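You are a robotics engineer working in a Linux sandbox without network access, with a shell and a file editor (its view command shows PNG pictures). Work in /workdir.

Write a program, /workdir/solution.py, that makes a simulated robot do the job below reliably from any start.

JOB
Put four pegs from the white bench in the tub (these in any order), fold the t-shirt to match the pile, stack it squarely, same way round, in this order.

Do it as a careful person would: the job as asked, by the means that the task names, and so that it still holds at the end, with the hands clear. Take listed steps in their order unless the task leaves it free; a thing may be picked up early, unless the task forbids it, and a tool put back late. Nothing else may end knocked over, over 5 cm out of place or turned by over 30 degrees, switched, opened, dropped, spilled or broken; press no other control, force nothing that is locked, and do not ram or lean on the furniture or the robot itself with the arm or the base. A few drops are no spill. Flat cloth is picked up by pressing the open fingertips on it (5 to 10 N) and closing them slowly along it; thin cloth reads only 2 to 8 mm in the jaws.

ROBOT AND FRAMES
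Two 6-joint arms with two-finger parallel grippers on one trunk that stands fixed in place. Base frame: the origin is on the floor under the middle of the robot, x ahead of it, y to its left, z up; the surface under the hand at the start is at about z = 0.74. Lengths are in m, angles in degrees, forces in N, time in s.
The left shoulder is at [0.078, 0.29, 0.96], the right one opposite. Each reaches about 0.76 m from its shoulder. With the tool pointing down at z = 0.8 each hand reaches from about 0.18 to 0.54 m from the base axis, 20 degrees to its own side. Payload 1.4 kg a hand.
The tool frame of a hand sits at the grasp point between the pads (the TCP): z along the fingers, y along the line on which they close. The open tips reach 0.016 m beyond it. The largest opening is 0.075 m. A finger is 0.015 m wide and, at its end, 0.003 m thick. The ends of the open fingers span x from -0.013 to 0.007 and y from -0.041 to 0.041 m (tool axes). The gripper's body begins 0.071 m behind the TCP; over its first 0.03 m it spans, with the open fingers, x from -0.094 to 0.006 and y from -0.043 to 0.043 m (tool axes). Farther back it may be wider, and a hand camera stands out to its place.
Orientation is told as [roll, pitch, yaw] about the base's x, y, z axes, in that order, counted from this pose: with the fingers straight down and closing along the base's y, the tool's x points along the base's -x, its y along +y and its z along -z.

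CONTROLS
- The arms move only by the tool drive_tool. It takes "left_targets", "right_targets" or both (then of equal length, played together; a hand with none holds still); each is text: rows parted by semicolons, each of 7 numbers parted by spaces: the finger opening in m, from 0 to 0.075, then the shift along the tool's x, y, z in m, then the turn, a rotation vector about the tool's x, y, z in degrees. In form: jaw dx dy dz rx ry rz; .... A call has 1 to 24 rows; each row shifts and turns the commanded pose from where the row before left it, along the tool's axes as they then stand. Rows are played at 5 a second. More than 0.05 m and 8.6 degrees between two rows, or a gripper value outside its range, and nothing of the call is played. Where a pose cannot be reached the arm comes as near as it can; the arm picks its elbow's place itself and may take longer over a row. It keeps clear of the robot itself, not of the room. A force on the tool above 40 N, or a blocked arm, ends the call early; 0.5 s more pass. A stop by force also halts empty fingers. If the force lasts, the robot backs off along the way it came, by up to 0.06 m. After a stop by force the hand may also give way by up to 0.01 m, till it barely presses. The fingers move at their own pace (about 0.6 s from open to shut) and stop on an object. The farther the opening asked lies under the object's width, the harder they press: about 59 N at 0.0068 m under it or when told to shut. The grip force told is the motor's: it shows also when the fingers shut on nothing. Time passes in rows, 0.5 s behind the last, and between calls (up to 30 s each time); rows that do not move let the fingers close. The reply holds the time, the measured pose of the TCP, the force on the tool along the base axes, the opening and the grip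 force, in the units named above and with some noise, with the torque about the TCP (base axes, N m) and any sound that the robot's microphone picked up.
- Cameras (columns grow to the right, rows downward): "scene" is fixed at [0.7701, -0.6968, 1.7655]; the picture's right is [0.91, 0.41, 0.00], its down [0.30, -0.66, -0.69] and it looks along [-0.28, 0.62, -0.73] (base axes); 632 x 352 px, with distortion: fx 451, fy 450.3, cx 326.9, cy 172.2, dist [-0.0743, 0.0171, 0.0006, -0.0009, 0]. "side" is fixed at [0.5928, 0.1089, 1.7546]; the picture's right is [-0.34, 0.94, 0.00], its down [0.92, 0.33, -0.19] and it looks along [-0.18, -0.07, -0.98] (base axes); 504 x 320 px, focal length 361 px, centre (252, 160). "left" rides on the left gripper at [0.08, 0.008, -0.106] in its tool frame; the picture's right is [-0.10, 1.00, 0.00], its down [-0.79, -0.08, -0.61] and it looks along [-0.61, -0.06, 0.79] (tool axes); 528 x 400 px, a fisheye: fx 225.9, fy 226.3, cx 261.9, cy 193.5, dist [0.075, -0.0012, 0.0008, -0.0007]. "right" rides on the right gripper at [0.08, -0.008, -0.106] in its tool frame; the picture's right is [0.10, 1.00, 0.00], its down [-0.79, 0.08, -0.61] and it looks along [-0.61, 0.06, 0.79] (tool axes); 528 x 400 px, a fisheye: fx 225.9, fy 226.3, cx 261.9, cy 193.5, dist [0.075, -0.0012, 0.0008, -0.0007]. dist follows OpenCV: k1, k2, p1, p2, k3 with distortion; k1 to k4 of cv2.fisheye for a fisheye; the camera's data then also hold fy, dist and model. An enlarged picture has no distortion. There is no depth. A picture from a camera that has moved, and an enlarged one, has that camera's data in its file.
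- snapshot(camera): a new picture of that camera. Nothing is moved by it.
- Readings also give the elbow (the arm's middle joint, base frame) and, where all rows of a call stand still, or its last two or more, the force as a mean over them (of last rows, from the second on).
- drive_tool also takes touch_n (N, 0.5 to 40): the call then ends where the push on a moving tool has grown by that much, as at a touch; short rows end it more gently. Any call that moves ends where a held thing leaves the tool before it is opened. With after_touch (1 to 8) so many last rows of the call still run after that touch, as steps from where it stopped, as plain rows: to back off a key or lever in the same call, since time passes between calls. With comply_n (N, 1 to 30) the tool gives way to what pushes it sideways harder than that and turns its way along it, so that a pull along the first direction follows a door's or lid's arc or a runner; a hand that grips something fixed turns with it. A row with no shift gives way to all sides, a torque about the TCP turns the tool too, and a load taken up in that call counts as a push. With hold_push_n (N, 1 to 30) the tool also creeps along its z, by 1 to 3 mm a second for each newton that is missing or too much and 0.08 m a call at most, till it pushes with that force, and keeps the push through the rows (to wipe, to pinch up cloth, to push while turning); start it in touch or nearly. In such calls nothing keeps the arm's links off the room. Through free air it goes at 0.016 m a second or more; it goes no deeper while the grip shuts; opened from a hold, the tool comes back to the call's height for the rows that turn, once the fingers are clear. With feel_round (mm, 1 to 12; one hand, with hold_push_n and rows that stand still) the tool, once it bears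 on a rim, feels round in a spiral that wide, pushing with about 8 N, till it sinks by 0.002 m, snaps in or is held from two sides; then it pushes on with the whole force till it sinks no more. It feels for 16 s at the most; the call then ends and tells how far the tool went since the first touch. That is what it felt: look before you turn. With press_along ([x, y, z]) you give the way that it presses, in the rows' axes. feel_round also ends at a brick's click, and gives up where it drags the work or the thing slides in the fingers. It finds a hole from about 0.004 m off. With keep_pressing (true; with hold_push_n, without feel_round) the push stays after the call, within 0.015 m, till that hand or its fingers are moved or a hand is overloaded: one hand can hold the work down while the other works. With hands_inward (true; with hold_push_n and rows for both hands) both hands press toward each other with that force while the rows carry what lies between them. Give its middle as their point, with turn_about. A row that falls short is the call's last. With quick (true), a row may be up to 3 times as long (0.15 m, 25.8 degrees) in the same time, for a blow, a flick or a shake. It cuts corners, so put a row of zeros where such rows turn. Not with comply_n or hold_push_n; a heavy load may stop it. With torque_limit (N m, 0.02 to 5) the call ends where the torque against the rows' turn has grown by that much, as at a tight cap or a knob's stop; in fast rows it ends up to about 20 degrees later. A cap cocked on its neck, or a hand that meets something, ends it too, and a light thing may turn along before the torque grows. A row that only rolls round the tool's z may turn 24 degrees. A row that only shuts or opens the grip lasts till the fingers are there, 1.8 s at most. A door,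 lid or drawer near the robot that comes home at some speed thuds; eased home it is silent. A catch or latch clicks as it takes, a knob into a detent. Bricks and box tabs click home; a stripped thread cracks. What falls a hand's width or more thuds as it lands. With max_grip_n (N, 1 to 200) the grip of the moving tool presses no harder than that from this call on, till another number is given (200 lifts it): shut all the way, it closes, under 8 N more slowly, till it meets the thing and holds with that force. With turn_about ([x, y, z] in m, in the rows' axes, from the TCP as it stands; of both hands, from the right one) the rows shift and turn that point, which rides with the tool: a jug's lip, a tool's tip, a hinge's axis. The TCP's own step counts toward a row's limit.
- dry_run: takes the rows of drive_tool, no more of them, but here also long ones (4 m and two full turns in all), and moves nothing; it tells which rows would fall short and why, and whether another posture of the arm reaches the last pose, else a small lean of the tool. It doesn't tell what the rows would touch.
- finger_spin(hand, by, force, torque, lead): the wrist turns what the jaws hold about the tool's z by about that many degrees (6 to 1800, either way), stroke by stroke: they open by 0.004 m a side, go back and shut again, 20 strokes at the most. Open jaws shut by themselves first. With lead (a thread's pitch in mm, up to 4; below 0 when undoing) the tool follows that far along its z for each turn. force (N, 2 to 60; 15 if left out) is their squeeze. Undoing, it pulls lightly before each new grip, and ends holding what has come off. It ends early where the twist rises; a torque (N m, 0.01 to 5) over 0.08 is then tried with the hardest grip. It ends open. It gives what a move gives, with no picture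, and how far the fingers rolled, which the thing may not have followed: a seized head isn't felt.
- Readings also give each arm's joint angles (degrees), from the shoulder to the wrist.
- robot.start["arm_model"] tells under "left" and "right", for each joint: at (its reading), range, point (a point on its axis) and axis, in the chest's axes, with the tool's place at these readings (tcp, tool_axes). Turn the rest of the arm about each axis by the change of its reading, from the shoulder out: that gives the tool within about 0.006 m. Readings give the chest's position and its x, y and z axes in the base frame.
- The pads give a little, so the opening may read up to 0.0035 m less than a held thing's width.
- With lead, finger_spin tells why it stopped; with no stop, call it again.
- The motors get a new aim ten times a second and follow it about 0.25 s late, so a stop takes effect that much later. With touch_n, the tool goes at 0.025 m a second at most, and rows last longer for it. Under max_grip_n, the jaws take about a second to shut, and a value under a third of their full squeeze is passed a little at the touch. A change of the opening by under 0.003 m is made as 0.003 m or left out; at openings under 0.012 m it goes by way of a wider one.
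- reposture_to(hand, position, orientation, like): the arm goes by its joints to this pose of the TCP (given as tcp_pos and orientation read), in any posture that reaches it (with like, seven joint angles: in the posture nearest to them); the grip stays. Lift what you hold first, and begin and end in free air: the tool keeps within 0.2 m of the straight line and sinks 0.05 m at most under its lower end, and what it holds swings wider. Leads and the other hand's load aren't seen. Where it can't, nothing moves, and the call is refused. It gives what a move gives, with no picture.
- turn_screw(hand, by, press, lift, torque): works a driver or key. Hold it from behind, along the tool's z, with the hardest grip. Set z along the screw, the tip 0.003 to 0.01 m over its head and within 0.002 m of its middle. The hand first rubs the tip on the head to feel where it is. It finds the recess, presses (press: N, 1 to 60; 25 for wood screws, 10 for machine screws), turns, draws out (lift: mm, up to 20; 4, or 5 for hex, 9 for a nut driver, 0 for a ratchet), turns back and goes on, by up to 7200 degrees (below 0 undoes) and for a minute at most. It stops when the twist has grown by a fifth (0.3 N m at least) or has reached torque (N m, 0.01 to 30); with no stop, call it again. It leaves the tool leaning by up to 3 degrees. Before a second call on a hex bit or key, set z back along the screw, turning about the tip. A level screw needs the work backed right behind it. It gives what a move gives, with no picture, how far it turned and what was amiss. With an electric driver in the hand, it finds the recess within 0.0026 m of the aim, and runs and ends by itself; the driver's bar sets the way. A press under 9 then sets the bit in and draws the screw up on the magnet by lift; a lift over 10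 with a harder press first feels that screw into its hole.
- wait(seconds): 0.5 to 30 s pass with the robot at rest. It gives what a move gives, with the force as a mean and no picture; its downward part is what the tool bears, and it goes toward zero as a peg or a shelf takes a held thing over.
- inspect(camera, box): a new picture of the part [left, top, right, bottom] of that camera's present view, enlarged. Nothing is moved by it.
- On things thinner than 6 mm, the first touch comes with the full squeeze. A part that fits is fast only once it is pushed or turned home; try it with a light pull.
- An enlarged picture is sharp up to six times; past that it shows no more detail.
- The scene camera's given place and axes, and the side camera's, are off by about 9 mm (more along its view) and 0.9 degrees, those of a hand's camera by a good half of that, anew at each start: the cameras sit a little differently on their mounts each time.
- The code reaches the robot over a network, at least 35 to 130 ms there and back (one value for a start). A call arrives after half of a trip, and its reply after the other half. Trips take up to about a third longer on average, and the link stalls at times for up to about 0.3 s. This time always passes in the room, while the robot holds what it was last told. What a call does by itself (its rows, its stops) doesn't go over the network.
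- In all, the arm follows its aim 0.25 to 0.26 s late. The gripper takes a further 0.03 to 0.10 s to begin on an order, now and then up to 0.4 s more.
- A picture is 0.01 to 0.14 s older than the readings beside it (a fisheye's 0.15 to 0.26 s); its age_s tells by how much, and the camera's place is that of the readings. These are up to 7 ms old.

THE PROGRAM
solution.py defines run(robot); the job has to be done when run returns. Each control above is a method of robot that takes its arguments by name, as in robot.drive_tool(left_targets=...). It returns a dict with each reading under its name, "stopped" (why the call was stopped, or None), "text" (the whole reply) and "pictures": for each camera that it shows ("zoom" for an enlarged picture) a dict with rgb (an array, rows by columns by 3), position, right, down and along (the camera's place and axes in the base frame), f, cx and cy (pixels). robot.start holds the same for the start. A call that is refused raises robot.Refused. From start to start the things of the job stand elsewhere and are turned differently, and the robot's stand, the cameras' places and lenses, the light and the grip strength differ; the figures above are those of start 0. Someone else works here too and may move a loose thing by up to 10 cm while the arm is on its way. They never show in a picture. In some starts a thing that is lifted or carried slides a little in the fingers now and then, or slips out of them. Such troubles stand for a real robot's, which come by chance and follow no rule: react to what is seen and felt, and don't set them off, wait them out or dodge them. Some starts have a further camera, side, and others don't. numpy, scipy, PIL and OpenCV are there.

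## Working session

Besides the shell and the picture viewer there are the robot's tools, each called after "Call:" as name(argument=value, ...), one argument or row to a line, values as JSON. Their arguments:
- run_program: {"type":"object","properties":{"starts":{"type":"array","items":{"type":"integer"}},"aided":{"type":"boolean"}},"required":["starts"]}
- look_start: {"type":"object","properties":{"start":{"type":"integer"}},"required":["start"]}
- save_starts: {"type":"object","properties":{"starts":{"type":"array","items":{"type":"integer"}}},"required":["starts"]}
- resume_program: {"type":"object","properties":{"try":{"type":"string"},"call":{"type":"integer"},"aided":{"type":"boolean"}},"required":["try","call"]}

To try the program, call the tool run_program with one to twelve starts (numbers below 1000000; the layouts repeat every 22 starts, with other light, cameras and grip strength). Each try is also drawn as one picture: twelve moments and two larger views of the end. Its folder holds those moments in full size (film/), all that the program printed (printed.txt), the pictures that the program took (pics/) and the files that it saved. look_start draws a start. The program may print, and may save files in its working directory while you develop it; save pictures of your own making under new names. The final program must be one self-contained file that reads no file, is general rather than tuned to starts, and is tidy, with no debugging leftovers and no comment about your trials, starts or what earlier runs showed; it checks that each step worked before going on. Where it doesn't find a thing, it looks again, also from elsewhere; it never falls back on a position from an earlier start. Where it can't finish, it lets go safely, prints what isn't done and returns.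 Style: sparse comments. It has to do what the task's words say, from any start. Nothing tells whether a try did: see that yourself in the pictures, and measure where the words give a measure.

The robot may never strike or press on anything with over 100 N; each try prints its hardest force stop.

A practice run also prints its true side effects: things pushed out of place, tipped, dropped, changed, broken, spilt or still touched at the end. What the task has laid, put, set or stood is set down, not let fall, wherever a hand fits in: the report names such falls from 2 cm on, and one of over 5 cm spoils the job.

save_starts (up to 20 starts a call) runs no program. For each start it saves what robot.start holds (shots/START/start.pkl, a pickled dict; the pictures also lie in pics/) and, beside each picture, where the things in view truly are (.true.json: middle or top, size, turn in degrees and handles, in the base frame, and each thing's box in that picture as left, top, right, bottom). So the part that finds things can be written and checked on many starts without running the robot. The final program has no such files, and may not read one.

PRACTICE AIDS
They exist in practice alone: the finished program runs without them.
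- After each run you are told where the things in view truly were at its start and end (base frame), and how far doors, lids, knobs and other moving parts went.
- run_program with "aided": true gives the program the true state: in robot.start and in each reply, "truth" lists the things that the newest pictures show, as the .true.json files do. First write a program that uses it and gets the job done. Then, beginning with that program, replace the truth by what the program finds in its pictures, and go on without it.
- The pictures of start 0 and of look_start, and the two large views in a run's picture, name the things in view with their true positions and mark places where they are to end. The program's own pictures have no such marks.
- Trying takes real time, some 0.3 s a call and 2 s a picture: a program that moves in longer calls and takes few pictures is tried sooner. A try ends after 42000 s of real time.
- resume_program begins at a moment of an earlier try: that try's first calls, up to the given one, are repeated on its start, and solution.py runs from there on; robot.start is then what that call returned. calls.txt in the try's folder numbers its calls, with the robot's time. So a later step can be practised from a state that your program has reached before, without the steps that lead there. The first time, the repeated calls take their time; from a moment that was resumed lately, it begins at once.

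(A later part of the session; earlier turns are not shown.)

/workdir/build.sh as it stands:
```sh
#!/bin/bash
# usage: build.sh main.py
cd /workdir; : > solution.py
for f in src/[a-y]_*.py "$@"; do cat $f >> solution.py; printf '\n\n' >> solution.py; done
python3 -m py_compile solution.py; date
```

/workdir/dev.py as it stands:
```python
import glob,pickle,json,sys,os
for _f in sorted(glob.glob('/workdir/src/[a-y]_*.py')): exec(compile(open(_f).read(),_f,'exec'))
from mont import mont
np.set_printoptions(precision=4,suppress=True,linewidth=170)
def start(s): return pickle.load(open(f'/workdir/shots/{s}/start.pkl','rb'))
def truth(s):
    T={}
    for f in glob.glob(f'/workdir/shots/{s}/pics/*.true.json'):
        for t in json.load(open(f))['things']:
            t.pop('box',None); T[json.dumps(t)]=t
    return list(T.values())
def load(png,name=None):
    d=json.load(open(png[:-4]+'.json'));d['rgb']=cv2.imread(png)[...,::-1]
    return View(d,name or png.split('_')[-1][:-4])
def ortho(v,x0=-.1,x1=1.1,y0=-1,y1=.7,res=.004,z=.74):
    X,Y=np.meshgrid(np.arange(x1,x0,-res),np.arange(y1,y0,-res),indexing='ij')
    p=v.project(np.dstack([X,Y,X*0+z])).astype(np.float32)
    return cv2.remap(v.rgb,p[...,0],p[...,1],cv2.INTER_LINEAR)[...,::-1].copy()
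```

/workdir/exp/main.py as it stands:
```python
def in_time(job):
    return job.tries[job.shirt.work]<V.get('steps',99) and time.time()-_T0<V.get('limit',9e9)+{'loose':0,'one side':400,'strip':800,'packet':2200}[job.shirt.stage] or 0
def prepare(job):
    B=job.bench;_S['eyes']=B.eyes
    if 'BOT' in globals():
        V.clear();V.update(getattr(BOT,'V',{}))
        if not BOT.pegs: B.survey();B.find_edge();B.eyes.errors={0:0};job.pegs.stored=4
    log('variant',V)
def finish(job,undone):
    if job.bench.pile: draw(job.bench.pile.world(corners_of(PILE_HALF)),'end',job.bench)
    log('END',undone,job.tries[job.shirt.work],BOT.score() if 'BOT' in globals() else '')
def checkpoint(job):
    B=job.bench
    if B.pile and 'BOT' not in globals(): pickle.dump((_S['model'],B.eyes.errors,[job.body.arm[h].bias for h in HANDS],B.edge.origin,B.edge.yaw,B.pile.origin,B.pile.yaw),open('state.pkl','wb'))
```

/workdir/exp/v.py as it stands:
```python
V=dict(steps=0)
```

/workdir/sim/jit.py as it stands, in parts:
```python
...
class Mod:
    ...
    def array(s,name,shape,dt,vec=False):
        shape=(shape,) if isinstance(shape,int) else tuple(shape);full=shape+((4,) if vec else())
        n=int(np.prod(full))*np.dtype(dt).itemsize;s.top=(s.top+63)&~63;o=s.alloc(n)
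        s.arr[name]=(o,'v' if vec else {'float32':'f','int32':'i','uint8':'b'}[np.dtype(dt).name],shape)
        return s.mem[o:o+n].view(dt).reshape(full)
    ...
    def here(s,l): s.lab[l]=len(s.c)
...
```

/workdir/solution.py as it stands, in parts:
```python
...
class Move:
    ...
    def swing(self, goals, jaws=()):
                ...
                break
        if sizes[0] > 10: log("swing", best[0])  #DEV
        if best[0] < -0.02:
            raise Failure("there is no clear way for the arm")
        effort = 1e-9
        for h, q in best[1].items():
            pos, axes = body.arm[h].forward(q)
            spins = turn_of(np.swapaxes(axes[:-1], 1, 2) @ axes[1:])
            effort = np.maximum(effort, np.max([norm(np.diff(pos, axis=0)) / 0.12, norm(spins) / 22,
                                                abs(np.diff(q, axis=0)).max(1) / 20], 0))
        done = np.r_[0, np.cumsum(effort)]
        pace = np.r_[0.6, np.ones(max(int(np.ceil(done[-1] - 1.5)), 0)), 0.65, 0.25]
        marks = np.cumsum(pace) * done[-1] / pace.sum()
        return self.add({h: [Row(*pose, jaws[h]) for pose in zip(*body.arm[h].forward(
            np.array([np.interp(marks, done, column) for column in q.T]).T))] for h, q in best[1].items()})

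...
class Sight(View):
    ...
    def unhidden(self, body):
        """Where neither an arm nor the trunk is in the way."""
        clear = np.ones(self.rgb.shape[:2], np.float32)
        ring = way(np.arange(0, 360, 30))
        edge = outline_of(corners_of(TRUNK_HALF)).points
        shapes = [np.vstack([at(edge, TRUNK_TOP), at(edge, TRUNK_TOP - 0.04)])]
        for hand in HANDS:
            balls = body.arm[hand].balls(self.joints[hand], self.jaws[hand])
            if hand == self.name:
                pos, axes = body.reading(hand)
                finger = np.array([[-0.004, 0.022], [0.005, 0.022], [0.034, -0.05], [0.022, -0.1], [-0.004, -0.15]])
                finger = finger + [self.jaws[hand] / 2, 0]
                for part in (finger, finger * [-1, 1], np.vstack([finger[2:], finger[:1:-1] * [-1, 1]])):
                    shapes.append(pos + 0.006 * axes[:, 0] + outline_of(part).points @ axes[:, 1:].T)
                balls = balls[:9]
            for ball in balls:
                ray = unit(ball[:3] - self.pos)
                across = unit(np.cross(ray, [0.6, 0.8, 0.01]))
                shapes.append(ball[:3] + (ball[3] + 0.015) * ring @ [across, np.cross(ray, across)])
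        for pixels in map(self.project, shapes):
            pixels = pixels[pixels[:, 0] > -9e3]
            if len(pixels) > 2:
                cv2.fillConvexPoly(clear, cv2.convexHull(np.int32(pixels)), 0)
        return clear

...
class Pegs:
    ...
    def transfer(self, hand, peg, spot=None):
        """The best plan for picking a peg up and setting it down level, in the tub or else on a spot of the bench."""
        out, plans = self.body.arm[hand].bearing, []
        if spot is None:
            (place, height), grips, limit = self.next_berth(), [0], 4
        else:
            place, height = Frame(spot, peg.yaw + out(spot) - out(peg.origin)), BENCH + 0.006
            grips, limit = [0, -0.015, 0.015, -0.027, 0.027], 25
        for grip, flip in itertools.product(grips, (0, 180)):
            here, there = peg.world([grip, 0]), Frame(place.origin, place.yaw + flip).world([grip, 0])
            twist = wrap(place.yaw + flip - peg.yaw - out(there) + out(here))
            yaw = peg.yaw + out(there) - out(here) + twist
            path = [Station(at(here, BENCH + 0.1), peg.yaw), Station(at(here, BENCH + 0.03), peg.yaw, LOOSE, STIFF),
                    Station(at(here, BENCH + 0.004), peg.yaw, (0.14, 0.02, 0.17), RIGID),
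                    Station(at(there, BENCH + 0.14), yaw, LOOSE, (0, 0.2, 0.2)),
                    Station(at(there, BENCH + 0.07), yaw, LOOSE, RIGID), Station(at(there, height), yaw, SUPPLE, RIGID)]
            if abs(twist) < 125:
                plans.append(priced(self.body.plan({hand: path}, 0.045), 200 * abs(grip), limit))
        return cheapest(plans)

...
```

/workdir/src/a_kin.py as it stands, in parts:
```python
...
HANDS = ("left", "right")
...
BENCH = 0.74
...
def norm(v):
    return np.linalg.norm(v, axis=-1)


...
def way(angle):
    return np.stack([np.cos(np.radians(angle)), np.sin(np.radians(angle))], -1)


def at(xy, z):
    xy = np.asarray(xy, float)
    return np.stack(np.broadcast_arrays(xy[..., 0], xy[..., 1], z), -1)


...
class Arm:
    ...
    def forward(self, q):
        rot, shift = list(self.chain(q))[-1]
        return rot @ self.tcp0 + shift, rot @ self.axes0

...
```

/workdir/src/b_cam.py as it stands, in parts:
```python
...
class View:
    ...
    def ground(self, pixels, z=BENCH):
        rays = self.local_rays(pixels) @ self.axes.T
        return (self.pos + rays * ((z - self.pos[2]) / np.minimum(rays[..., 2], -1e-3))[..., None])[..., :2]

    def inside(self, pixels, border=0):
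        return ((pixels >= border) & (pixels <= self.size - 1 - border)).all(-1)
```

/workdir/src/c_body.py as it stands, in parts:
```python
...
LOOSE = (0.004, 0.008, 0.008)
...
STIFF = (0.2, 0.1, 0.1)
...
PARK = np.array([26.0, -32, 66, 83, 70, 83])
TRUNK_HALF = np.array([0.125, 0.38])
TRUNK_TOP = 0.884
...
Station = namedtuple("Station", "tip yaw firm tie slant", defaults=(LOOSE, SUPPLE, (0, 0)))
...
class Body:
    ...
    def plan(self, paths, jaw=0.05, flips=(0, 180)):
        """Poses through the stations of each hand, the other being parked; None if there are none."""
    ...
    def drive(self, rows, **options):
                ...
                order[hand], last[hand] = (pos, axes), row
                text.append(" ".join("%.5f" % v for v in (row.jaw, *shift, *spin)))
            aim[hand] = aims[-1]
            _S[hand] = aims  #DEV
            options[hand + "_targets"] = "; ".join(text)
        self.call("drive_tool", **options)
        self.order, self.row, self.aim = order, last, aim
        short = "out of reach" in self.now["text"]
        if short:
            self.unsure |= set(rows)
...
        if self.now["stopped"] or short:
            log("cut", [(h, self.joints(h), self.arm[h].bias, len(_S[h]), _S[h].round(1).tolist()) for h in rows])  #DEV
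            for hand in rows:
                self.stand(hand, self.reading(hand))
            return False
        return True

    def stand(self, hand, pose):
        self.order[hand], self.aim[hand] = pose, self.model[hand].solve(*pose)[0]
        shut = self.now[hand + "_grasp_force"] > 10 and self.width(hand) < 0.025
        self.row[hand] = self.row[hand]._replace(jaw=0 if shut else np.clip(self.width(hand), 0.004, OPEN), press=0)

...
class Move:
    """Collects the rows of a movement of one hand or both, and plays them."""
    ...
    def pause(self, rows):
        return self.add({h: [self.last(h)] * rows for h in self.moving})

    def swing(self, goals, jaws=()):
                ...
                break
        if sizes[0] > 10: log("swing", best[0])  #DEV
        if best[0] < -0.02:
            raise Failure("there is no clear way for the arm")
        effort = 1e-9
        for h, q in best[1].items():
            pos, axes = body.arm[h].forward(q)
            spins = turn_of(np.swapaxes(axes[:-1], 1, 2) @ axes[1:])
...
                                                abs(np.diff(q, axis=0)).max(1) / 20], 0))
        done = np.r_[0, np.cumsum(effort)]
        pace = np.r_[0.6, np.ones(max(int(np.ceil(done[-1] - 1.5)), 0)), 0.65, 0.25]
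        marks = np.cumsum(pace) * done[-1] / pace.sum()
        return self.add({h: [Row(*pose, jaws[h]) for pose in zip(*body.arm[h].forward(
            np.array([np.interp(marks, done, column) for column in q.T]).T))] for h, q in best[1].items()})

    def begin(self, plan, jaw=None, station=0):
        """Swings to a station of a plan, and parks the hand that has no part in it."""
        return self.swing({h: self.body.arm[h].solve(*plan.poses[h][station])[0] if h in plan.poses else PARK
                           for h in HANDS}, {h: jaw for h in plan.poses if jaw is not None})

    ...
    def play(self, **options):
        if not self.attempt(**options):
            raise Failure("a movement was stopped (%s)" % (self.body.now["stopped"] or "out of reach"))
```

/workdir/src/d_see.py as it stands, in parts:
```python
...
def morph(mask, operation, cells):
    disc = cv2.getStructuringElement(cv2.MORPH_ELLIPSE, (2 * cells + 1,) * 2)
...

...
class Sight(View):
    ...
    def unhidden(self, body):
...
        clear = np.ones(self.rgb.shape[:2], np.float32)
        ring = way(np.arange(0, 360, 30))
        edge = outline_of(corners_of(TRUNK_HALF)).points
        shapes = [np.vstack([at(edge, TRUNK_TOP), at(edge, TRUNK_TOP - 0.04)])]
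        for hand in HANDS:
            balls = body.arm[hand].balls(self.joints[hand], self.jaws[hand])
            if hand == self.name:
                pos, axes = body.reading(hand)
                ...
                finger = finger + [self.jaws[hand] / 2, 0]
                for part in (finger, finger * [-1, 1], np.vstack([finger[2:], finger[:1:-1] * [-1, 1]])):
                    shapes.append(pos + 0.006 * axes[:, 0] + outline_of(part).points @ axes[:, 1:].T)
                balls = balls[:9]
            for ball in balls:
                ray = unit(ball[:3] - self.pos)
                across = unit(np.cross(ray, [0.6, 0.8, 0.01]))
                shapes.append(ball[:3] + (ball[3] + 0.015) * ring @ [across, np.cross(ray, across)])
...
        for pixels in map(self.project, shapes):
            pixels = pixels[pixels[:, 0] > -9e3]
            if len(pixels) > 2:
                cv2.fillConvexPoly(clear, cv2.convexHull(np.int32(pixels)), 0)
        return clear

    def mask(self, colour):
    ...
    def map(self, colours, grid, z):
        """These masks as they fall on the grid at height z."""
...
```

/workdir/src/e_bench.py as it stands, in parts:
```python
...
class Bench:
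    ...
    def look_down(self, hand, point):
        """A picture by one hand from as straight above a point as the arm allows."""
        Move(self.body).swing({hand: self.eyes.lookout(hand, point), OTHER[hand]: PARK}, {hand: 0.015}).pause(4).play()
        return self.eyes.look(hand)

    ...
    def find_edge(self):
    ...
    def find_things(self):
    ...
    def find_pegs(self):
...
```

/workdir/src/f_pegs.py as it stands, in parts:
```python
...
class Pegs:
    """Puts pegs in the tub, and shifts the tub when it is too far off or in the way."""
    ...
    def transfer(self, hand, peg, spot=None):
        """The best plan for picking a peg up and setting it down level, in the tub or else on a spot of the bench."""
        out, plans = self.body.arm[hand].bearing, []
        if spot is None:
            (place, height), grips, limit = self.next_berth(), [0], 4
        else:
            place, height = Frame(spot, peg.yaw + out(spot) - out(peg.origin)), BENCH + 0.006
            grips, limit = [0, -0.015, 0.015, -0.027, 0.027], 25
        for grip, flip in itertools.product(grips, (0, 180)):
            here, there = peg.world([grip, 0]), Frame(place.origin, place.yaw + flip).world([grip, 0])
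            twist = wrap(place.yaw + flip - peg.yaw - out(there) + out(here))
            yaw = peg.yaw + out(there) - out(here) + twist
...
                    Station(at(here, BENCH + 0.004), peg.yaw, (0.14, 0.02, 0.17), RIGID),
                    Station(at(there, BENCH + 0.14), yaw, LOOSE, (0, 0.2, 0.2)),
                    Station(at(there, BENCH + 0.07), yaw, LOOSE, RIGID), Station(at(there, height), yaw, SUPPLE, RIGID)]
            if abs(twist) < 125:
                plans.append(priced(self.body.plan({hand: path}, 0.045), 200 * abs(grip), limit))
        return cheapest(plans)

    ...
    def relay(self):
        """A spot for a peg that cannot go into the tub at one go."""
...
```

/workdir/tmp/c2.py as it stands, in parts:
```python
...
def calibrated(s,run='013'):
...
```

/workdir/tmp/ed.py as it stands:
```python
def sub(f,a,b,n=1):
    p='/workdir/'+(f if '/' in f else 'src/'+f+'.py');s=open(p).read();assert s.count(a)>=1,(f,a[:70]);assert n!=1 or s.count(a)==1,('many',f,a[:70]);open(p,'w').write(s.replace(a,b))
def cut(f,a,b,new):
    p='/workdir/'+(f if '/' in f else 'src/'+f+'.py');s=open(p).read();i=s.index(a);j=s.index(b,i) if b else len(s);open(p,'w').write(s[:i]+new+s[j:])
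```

View /workdir/v/a.png

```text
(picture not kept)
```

```bash
cd /workdir/tmp; cat > e34.py <<'E'
from ed import *
sub('d_see','''        """Where neither an arm nor the trunk is in the way."""''','''        """Where neither an arm, the trunk nor a shelf over the bench is in the way."""''')
sub('d_see','''        for pixels in map(self.project, shapes):''','''        brown = morph((self.mask("floor") + self.mask("yellow") > 0) & (self.name not in HANDS), cv2.MORPH_CLOSE, 2)
        for ring in cv2.findContours(brown.astype(np.uint8), cv2.RETR_EXTERNAL, cv2.CHAIN_APPROX_SIMPLE)[0]:
            spots = np.float32(self.ground(ring[:, 0]))
            if spots[:, 0].min() > 0.4 and cv2.contourArea(spots) > 0.05 and not self.inside(ring, 1).all():
                cv2.fillPoly(clear, [ring], 0)
                cv2.fillPoly(self.mask("yellow"), [ring], 0)
        for pixels in map(self.project, shapes):''')
sub('c_body','''        if short:
            self.unsure |= set(rows)
            self.caution = min(self.caution + 0.003 * ("would meet" in self.now["text"]), 0.009)
''','''        if short:
            self.unsure |= set(rows)
        if "would meet" in self.now["text"] or "near the" in (self.now["stopped"] or ""):
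            self.caution = min(self.caution + 0.003, 0.009)
''')
sub('c_body','''            effort = np.maximum(effort, np.max([norm(np.diff(pos, axis=0)) / 0.12, norm(spins) / 22,
''','''            off_trunk = norm(np.maximum(abs(pos[1:]) - [*TRUNK_HALF, TRUNK_TOP], 0))
            stride = np.interp(off_trunk - 5 * body.caution, [0.1, 0.2], [0.04, 0.12])
            effort = np.maximum(effort, np.max([norm(np.diff(pos, axis=0)) / stride, norm(spins) / 22,
''')
sub('f_pegs','''            path = [Station(at(here, BENCH + 0.1), peg.yaw), Station(at(here, BENCH + 0.03), peg.yaw, LOOSE, STIFF),
''','''            away = np.array([max(TRUNK_HALF[0] + 0.115 - here[0], 0), 0])
            path = [Station(at(here + away, BENCH + 0.1), peg.yaw),
                    Station(at(here + away / 8, BENCH + 0.03), peg.yaw, LOOSE, STIFF),
''')
E
python3 e34.py; cd ..; for d in 11_1 1_2 9_3; do echo == $d; grep -E "STEP|FAIL|lies|packet \[|tugs|END|start over|one side" tmp/w/$d/log.txt | grep -v "Shirt.work" | cut -c1-190 | head -16; grep choice tmp/w/$d/log.txt | grep -v None | awk '{printf "%s ",$5}'; echo; done; grep choice tmp/w/5_0/log.txt | grep -v None | awk '{printf "%s ",$5}'
```

```text
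== 11_1
[59 88s 49] one side [0.003 0.014 0.01 ] [-0.003 -0.   ] 0.4472 [0.0092, 0.0]
[73 111s 61] STEP Stack.work packet
[77 118s 62] packet [0.416 0.078] 90.0 [0.119 0.108] 0.004 0.9588 [[array([-0.032, -0.004]), -1.7663]] [array([-0.113, -0.091]), array([-0.109,  0.097])]
[77 118s 62] tugs [[0.2055, array([-0.084, -0.062]), array([-0.695,  0.072])], [0.3983, array([-0.08 ,  0.068]), array([-0.571, -0.082])]]
[85 133s 76] STEP Stack.work packet
[87 136s 76] lies 2 [-0.015  0.03 ] -6.0898 0.0433 [-0.125 -0.199] [0.159 0.105]
[88 141s 76] FAIL the fingers did not get hold of the cloth
[94 146s 77] STEP Stack.work packet
[96 150s 77] lies 2 [-0.017  0.016] -2.6479 0.0221 [-0.129 -0.208] [0.16  0.096]
[97 154s 77] FAIL the fingers did not get hold of the cloth
[103 159s 78] STEP Stack.work packet
[105 163s 78] lies 2 [-0.016 -0.023] 3.3797 0.0297 [-0.133 -0.222] [0.171 0.067]
[106 167s 78] FAIL the fingers did not get hold of the cloth
[112 172s 79] STEP Stack.work packet
[114 176s 79] lies 1 [-0.03  -0.047] 3.6586 0.0543 [-0.147 -0.221] [0.155 0.042]
[115 181s 79] FAIL the fingers did not get hold of the cloth
any sleeves hem side crease 
== 1_2
[154 241s 110] END the t-shirt is not folded; the t-shirt does not lie squarely on the pile 14 {'edges': [-0.157, 0.586, 0.27, -0.398], 'size': [0.315, 0.434], 'yaw': 16, 'fill': 0.13, 'neck
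any any sleeves side any sleeves any sleeves any any any sleeves any side 
== 9_3
[160 240s 172] END the t-shirt is not folded; the t-shirt does not lie squarely on the pile 14 {'edges': [-0.196, 0.617, 0.193, -0.452], 'size': [0.245, 0.37], 'yaw': -9, 'fill': 0.03, 'neck
any any any sleeves any any any sleeves any sleeves any any sleeves sleeves 
any sleeves any sleeves any any any any sleeves any any any 
```

```bash
cd /workdir; cat show.py; python3 show.py tmp/w/1_2 tmp/w/9_3 tmp/w/5_0 res=.005 cols=11 only=any,sleeves,side,hem,crease
```

```text
# usage: show.py dir... [res=] [cols=] [only=labels] [cam=]
exec(open('/workdir/dev.py').read())
def log(*a): pass
def steps(d):
    out=[]
    with open(d+'/steps.pkl','rb') as f:
        while True:
            try: s=pickle.load(f)
            except Exception: return out
            S=[]
            for v in s['sights']:
                o=Sight.__new__(Sight);o.__dict__.update(v);h,w=o.rgb.shape[:2];o.masks={'clear':np.unpackbits(v['clear'])[:h*w].reshape(h,w).astype(np.float32)}
                patch=o.project(at(Grid((0.3,-0.65),(0.8,0.4),0.02).xy,BENCH));patch=o.rgb[tuple(patch[o.inside(patch)].astype(int).T[::-1])];patch=patch if len(patch)>20 else o.rgb[::8,::8].reshape(-1,3)
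                o.white=np.median(patch[patch.min(1)>=np.percentile(patch.min(1),80)],0);o.colour=np.moveaxis(o.rgb/np.float32(np.maximum(o.white,1)),-1,0);S.append(o)
            s['sights']=S;out.append(s)
def top(s,box=(.17,.85,-.36,.38),res=.004,z=.75,cam=None,lines=True):
    X,Y=np.meshgrid(np.arange(box[1],box[0],-res),np.arange(box[3],box[2],-res),indexing='ij');im=np.zeros(X.shape+(3,),np.uint8)
    for v in s['sights'][::-1]:
        if cam and v.name!=cam: continue
        p=v.project(np.dstack([X,Y,X*0+z])).astype(np.float32);m=cv2.remap(v.masks['clear'],p,None,1)>(.5 if not cam else -1)
        im[m]=np.clip(cv2.remap(v.rgb,p,None,cv2.INTER_CUBIC)[m]/v.white*235,0,255)[:,::-1]
    px=lambda p:np.int32((np.array([box[1],box[3]])-np.array(p)[:,:2])[:,::-1]/res)
    if lines:
        for l in s['lines']: cv2.polylines(im,[px(l)],len(l)==4 or len(l)>30,(0,255,255) if len(l)==2 else(0,0,255))
        if s.get('pile'): cv2.polylines(im,[px(Frame(*s['pile']).world(corners_of(PILE_HALF)))],True,(255,0,0))
    return im
if __name__=='__main__':
    K=dict(res=.004,cols=10,only=None,cam=None,box=(.17,.85,-.36,.38),z=.75,lines=True);K.update({a.split('=')[0]:eval(a.split('=')[1]) for a in sys.argv[1:] if '=' in a});ims=[];L=[]
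    for d in [a for a in sys.argv[1:] if '=' not in a]:
        for s in steps(d):
            if 'pile' not in s or K['only'] and s['label'] not in K['only']: continue
            b=K['box']
            if s['label']=='push' or s['label']=='end' and s['outline'] is None: b=(b[0],b[1],s['pile'][0][1]-(b[3]-b[2])/2,s['pile'][0][1]+(b[3]-b[2])/2)
            ims.append(top(s,b,K['res'],K['z'],K['cam'],K['lines']));L.append(d.rstrip('/').split('/')[-1].split('start')[-1]+' '+s['label'])
    mont(ims,K['cols'],'/workdir/v/a.png',L)
Traceback (most recent call last):
  File "/workdir/show.py", line 28, in <module>
    K=dict(res=.004,cols=10,only=None,cam=None,box=(.17,.85,-.36,.38),z=.75,lines=True);K.update({a.split('=')[0]:eval(a.split('=')[1]) for a in sys.argv[1:] if '=' in a});ims=[];L=[]
                                                                                                                  ~~~~^^^^^^^^^^^^^^^^^
  File "<string>", line 1, in <module>
NameError: name 'sleeves' is not defined
```

View /workdir/v/a.png

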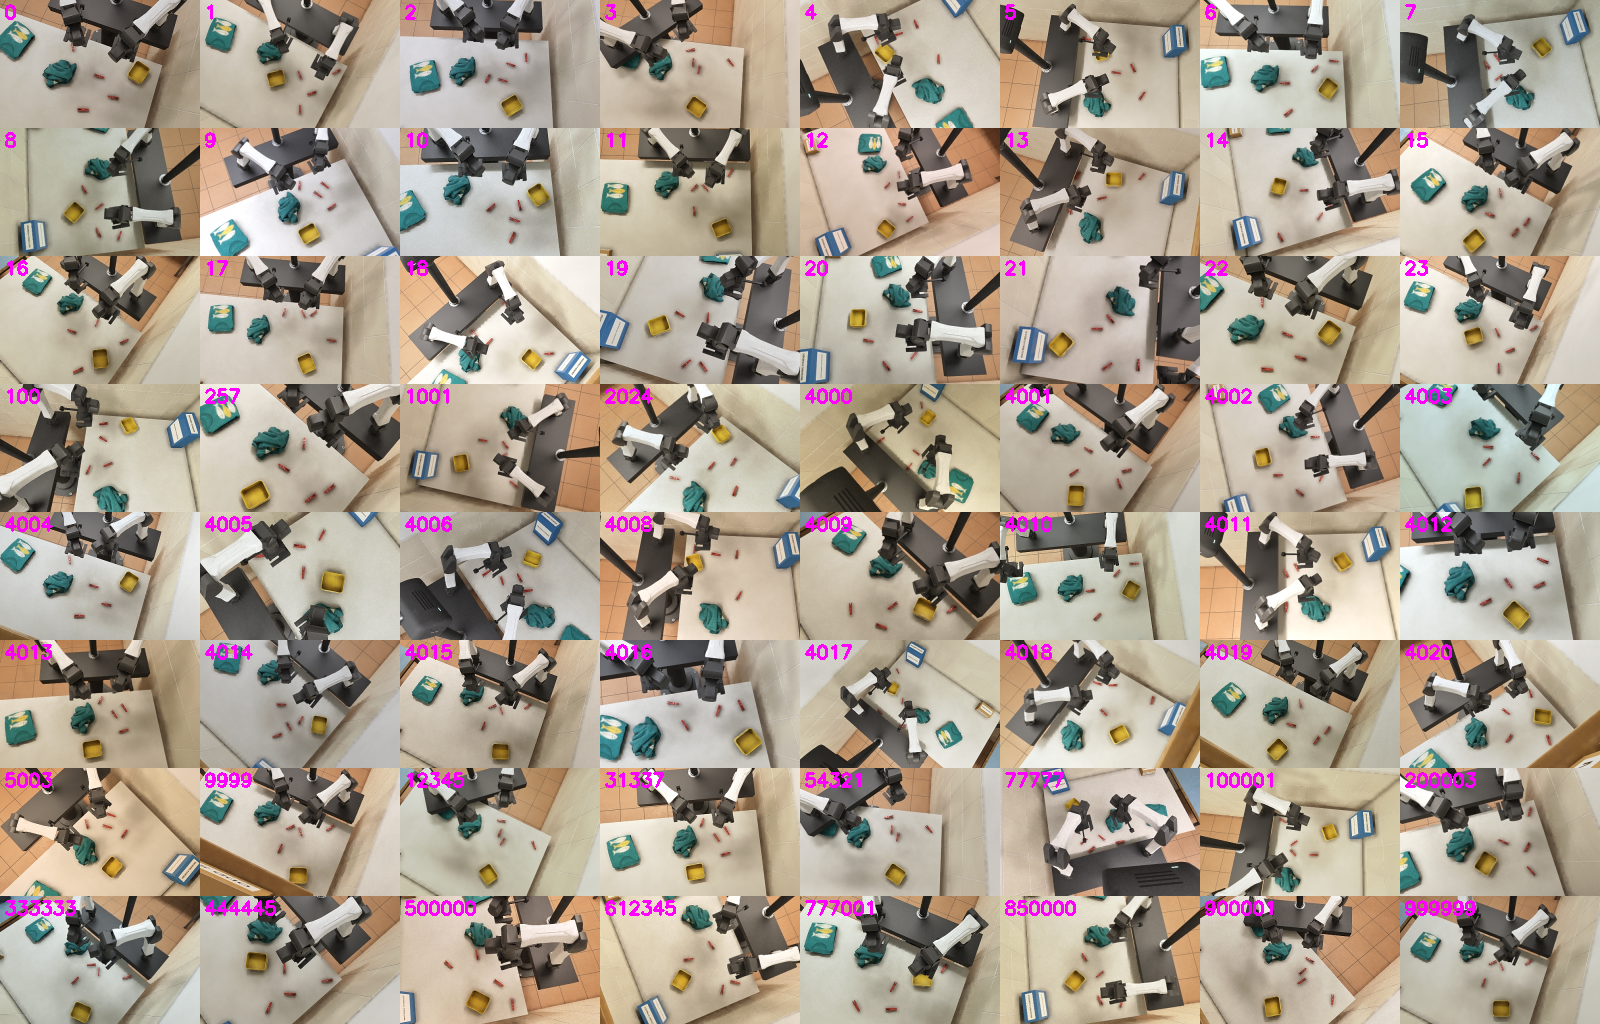

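```bash
cd /workdir/tmp; cat > e35.py <<'E'
from ed import *
sub('e_bench','{hand: 0.015}).pause(4).play()','{hand: 0.015}).pause(7).play()')
E
python3 e35.py; cd ..; python3 show.py tmp/w/1_2 tmp/w/9_3 tmp/w/5_0 res=.005 cols=11
```

```text
(no output)
```

View /workdir/v/a.png

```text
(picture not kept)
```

```bash
cd /workdir; export OPENBLAS_NUM_THREADS=1; cat > tmp/p7.py <<'E'
exec(open('tmp/c2.py').read())
b,B,S=calibrated(40,'024');B.find_edge();B.find_things();print(B.tub and B.tub.origin,[p.origin for p in B.find_pegs()],B.edge.origin)
_S={}
b,B,S=calibrated(35,'024');B.find_edge();B.find_things();P=Pegs(B)
for h in HANDS:b.stand(h,b.model[h].forward(PARK))
p=min(B.find_pegs(),key=lambda p:p.origin[0]);plan=P.transfer('left',p,P.relay());print(plan.cost)
for r in Move(b).begin(plan,.045).rows['left']:print(r.pos)
E
python3 - < tmp/p7.py; echo "V=dict(limit=7400)" > exp/v.py; ./build.sh exp/devlib.py exp/main.py exp/v.py; cp -r src old/src_025
```

```text
[0.6875 0.1015] [array([ 0.3635, -0.0257]), array([ 0.2315, -0.062 ]), array([0.2406, 0.2995]), array([0.7664, 0.2381])] [ 0.1507 -0.0053]
9.15343697104139
[0.1608 0.1435 1.3196]
[0.2131 0.1303 1.2776]
[0.2845 0.127  1.1895]
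[0.3259 0.1443 1.0853]
[0.3258 0.1751 0.9763]
[0.2856 0.2032 0.8914]
[0.2565 0.2129 0.8616]
[0.246  0.2154 0.8536]
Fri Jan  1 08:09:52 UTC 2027
```

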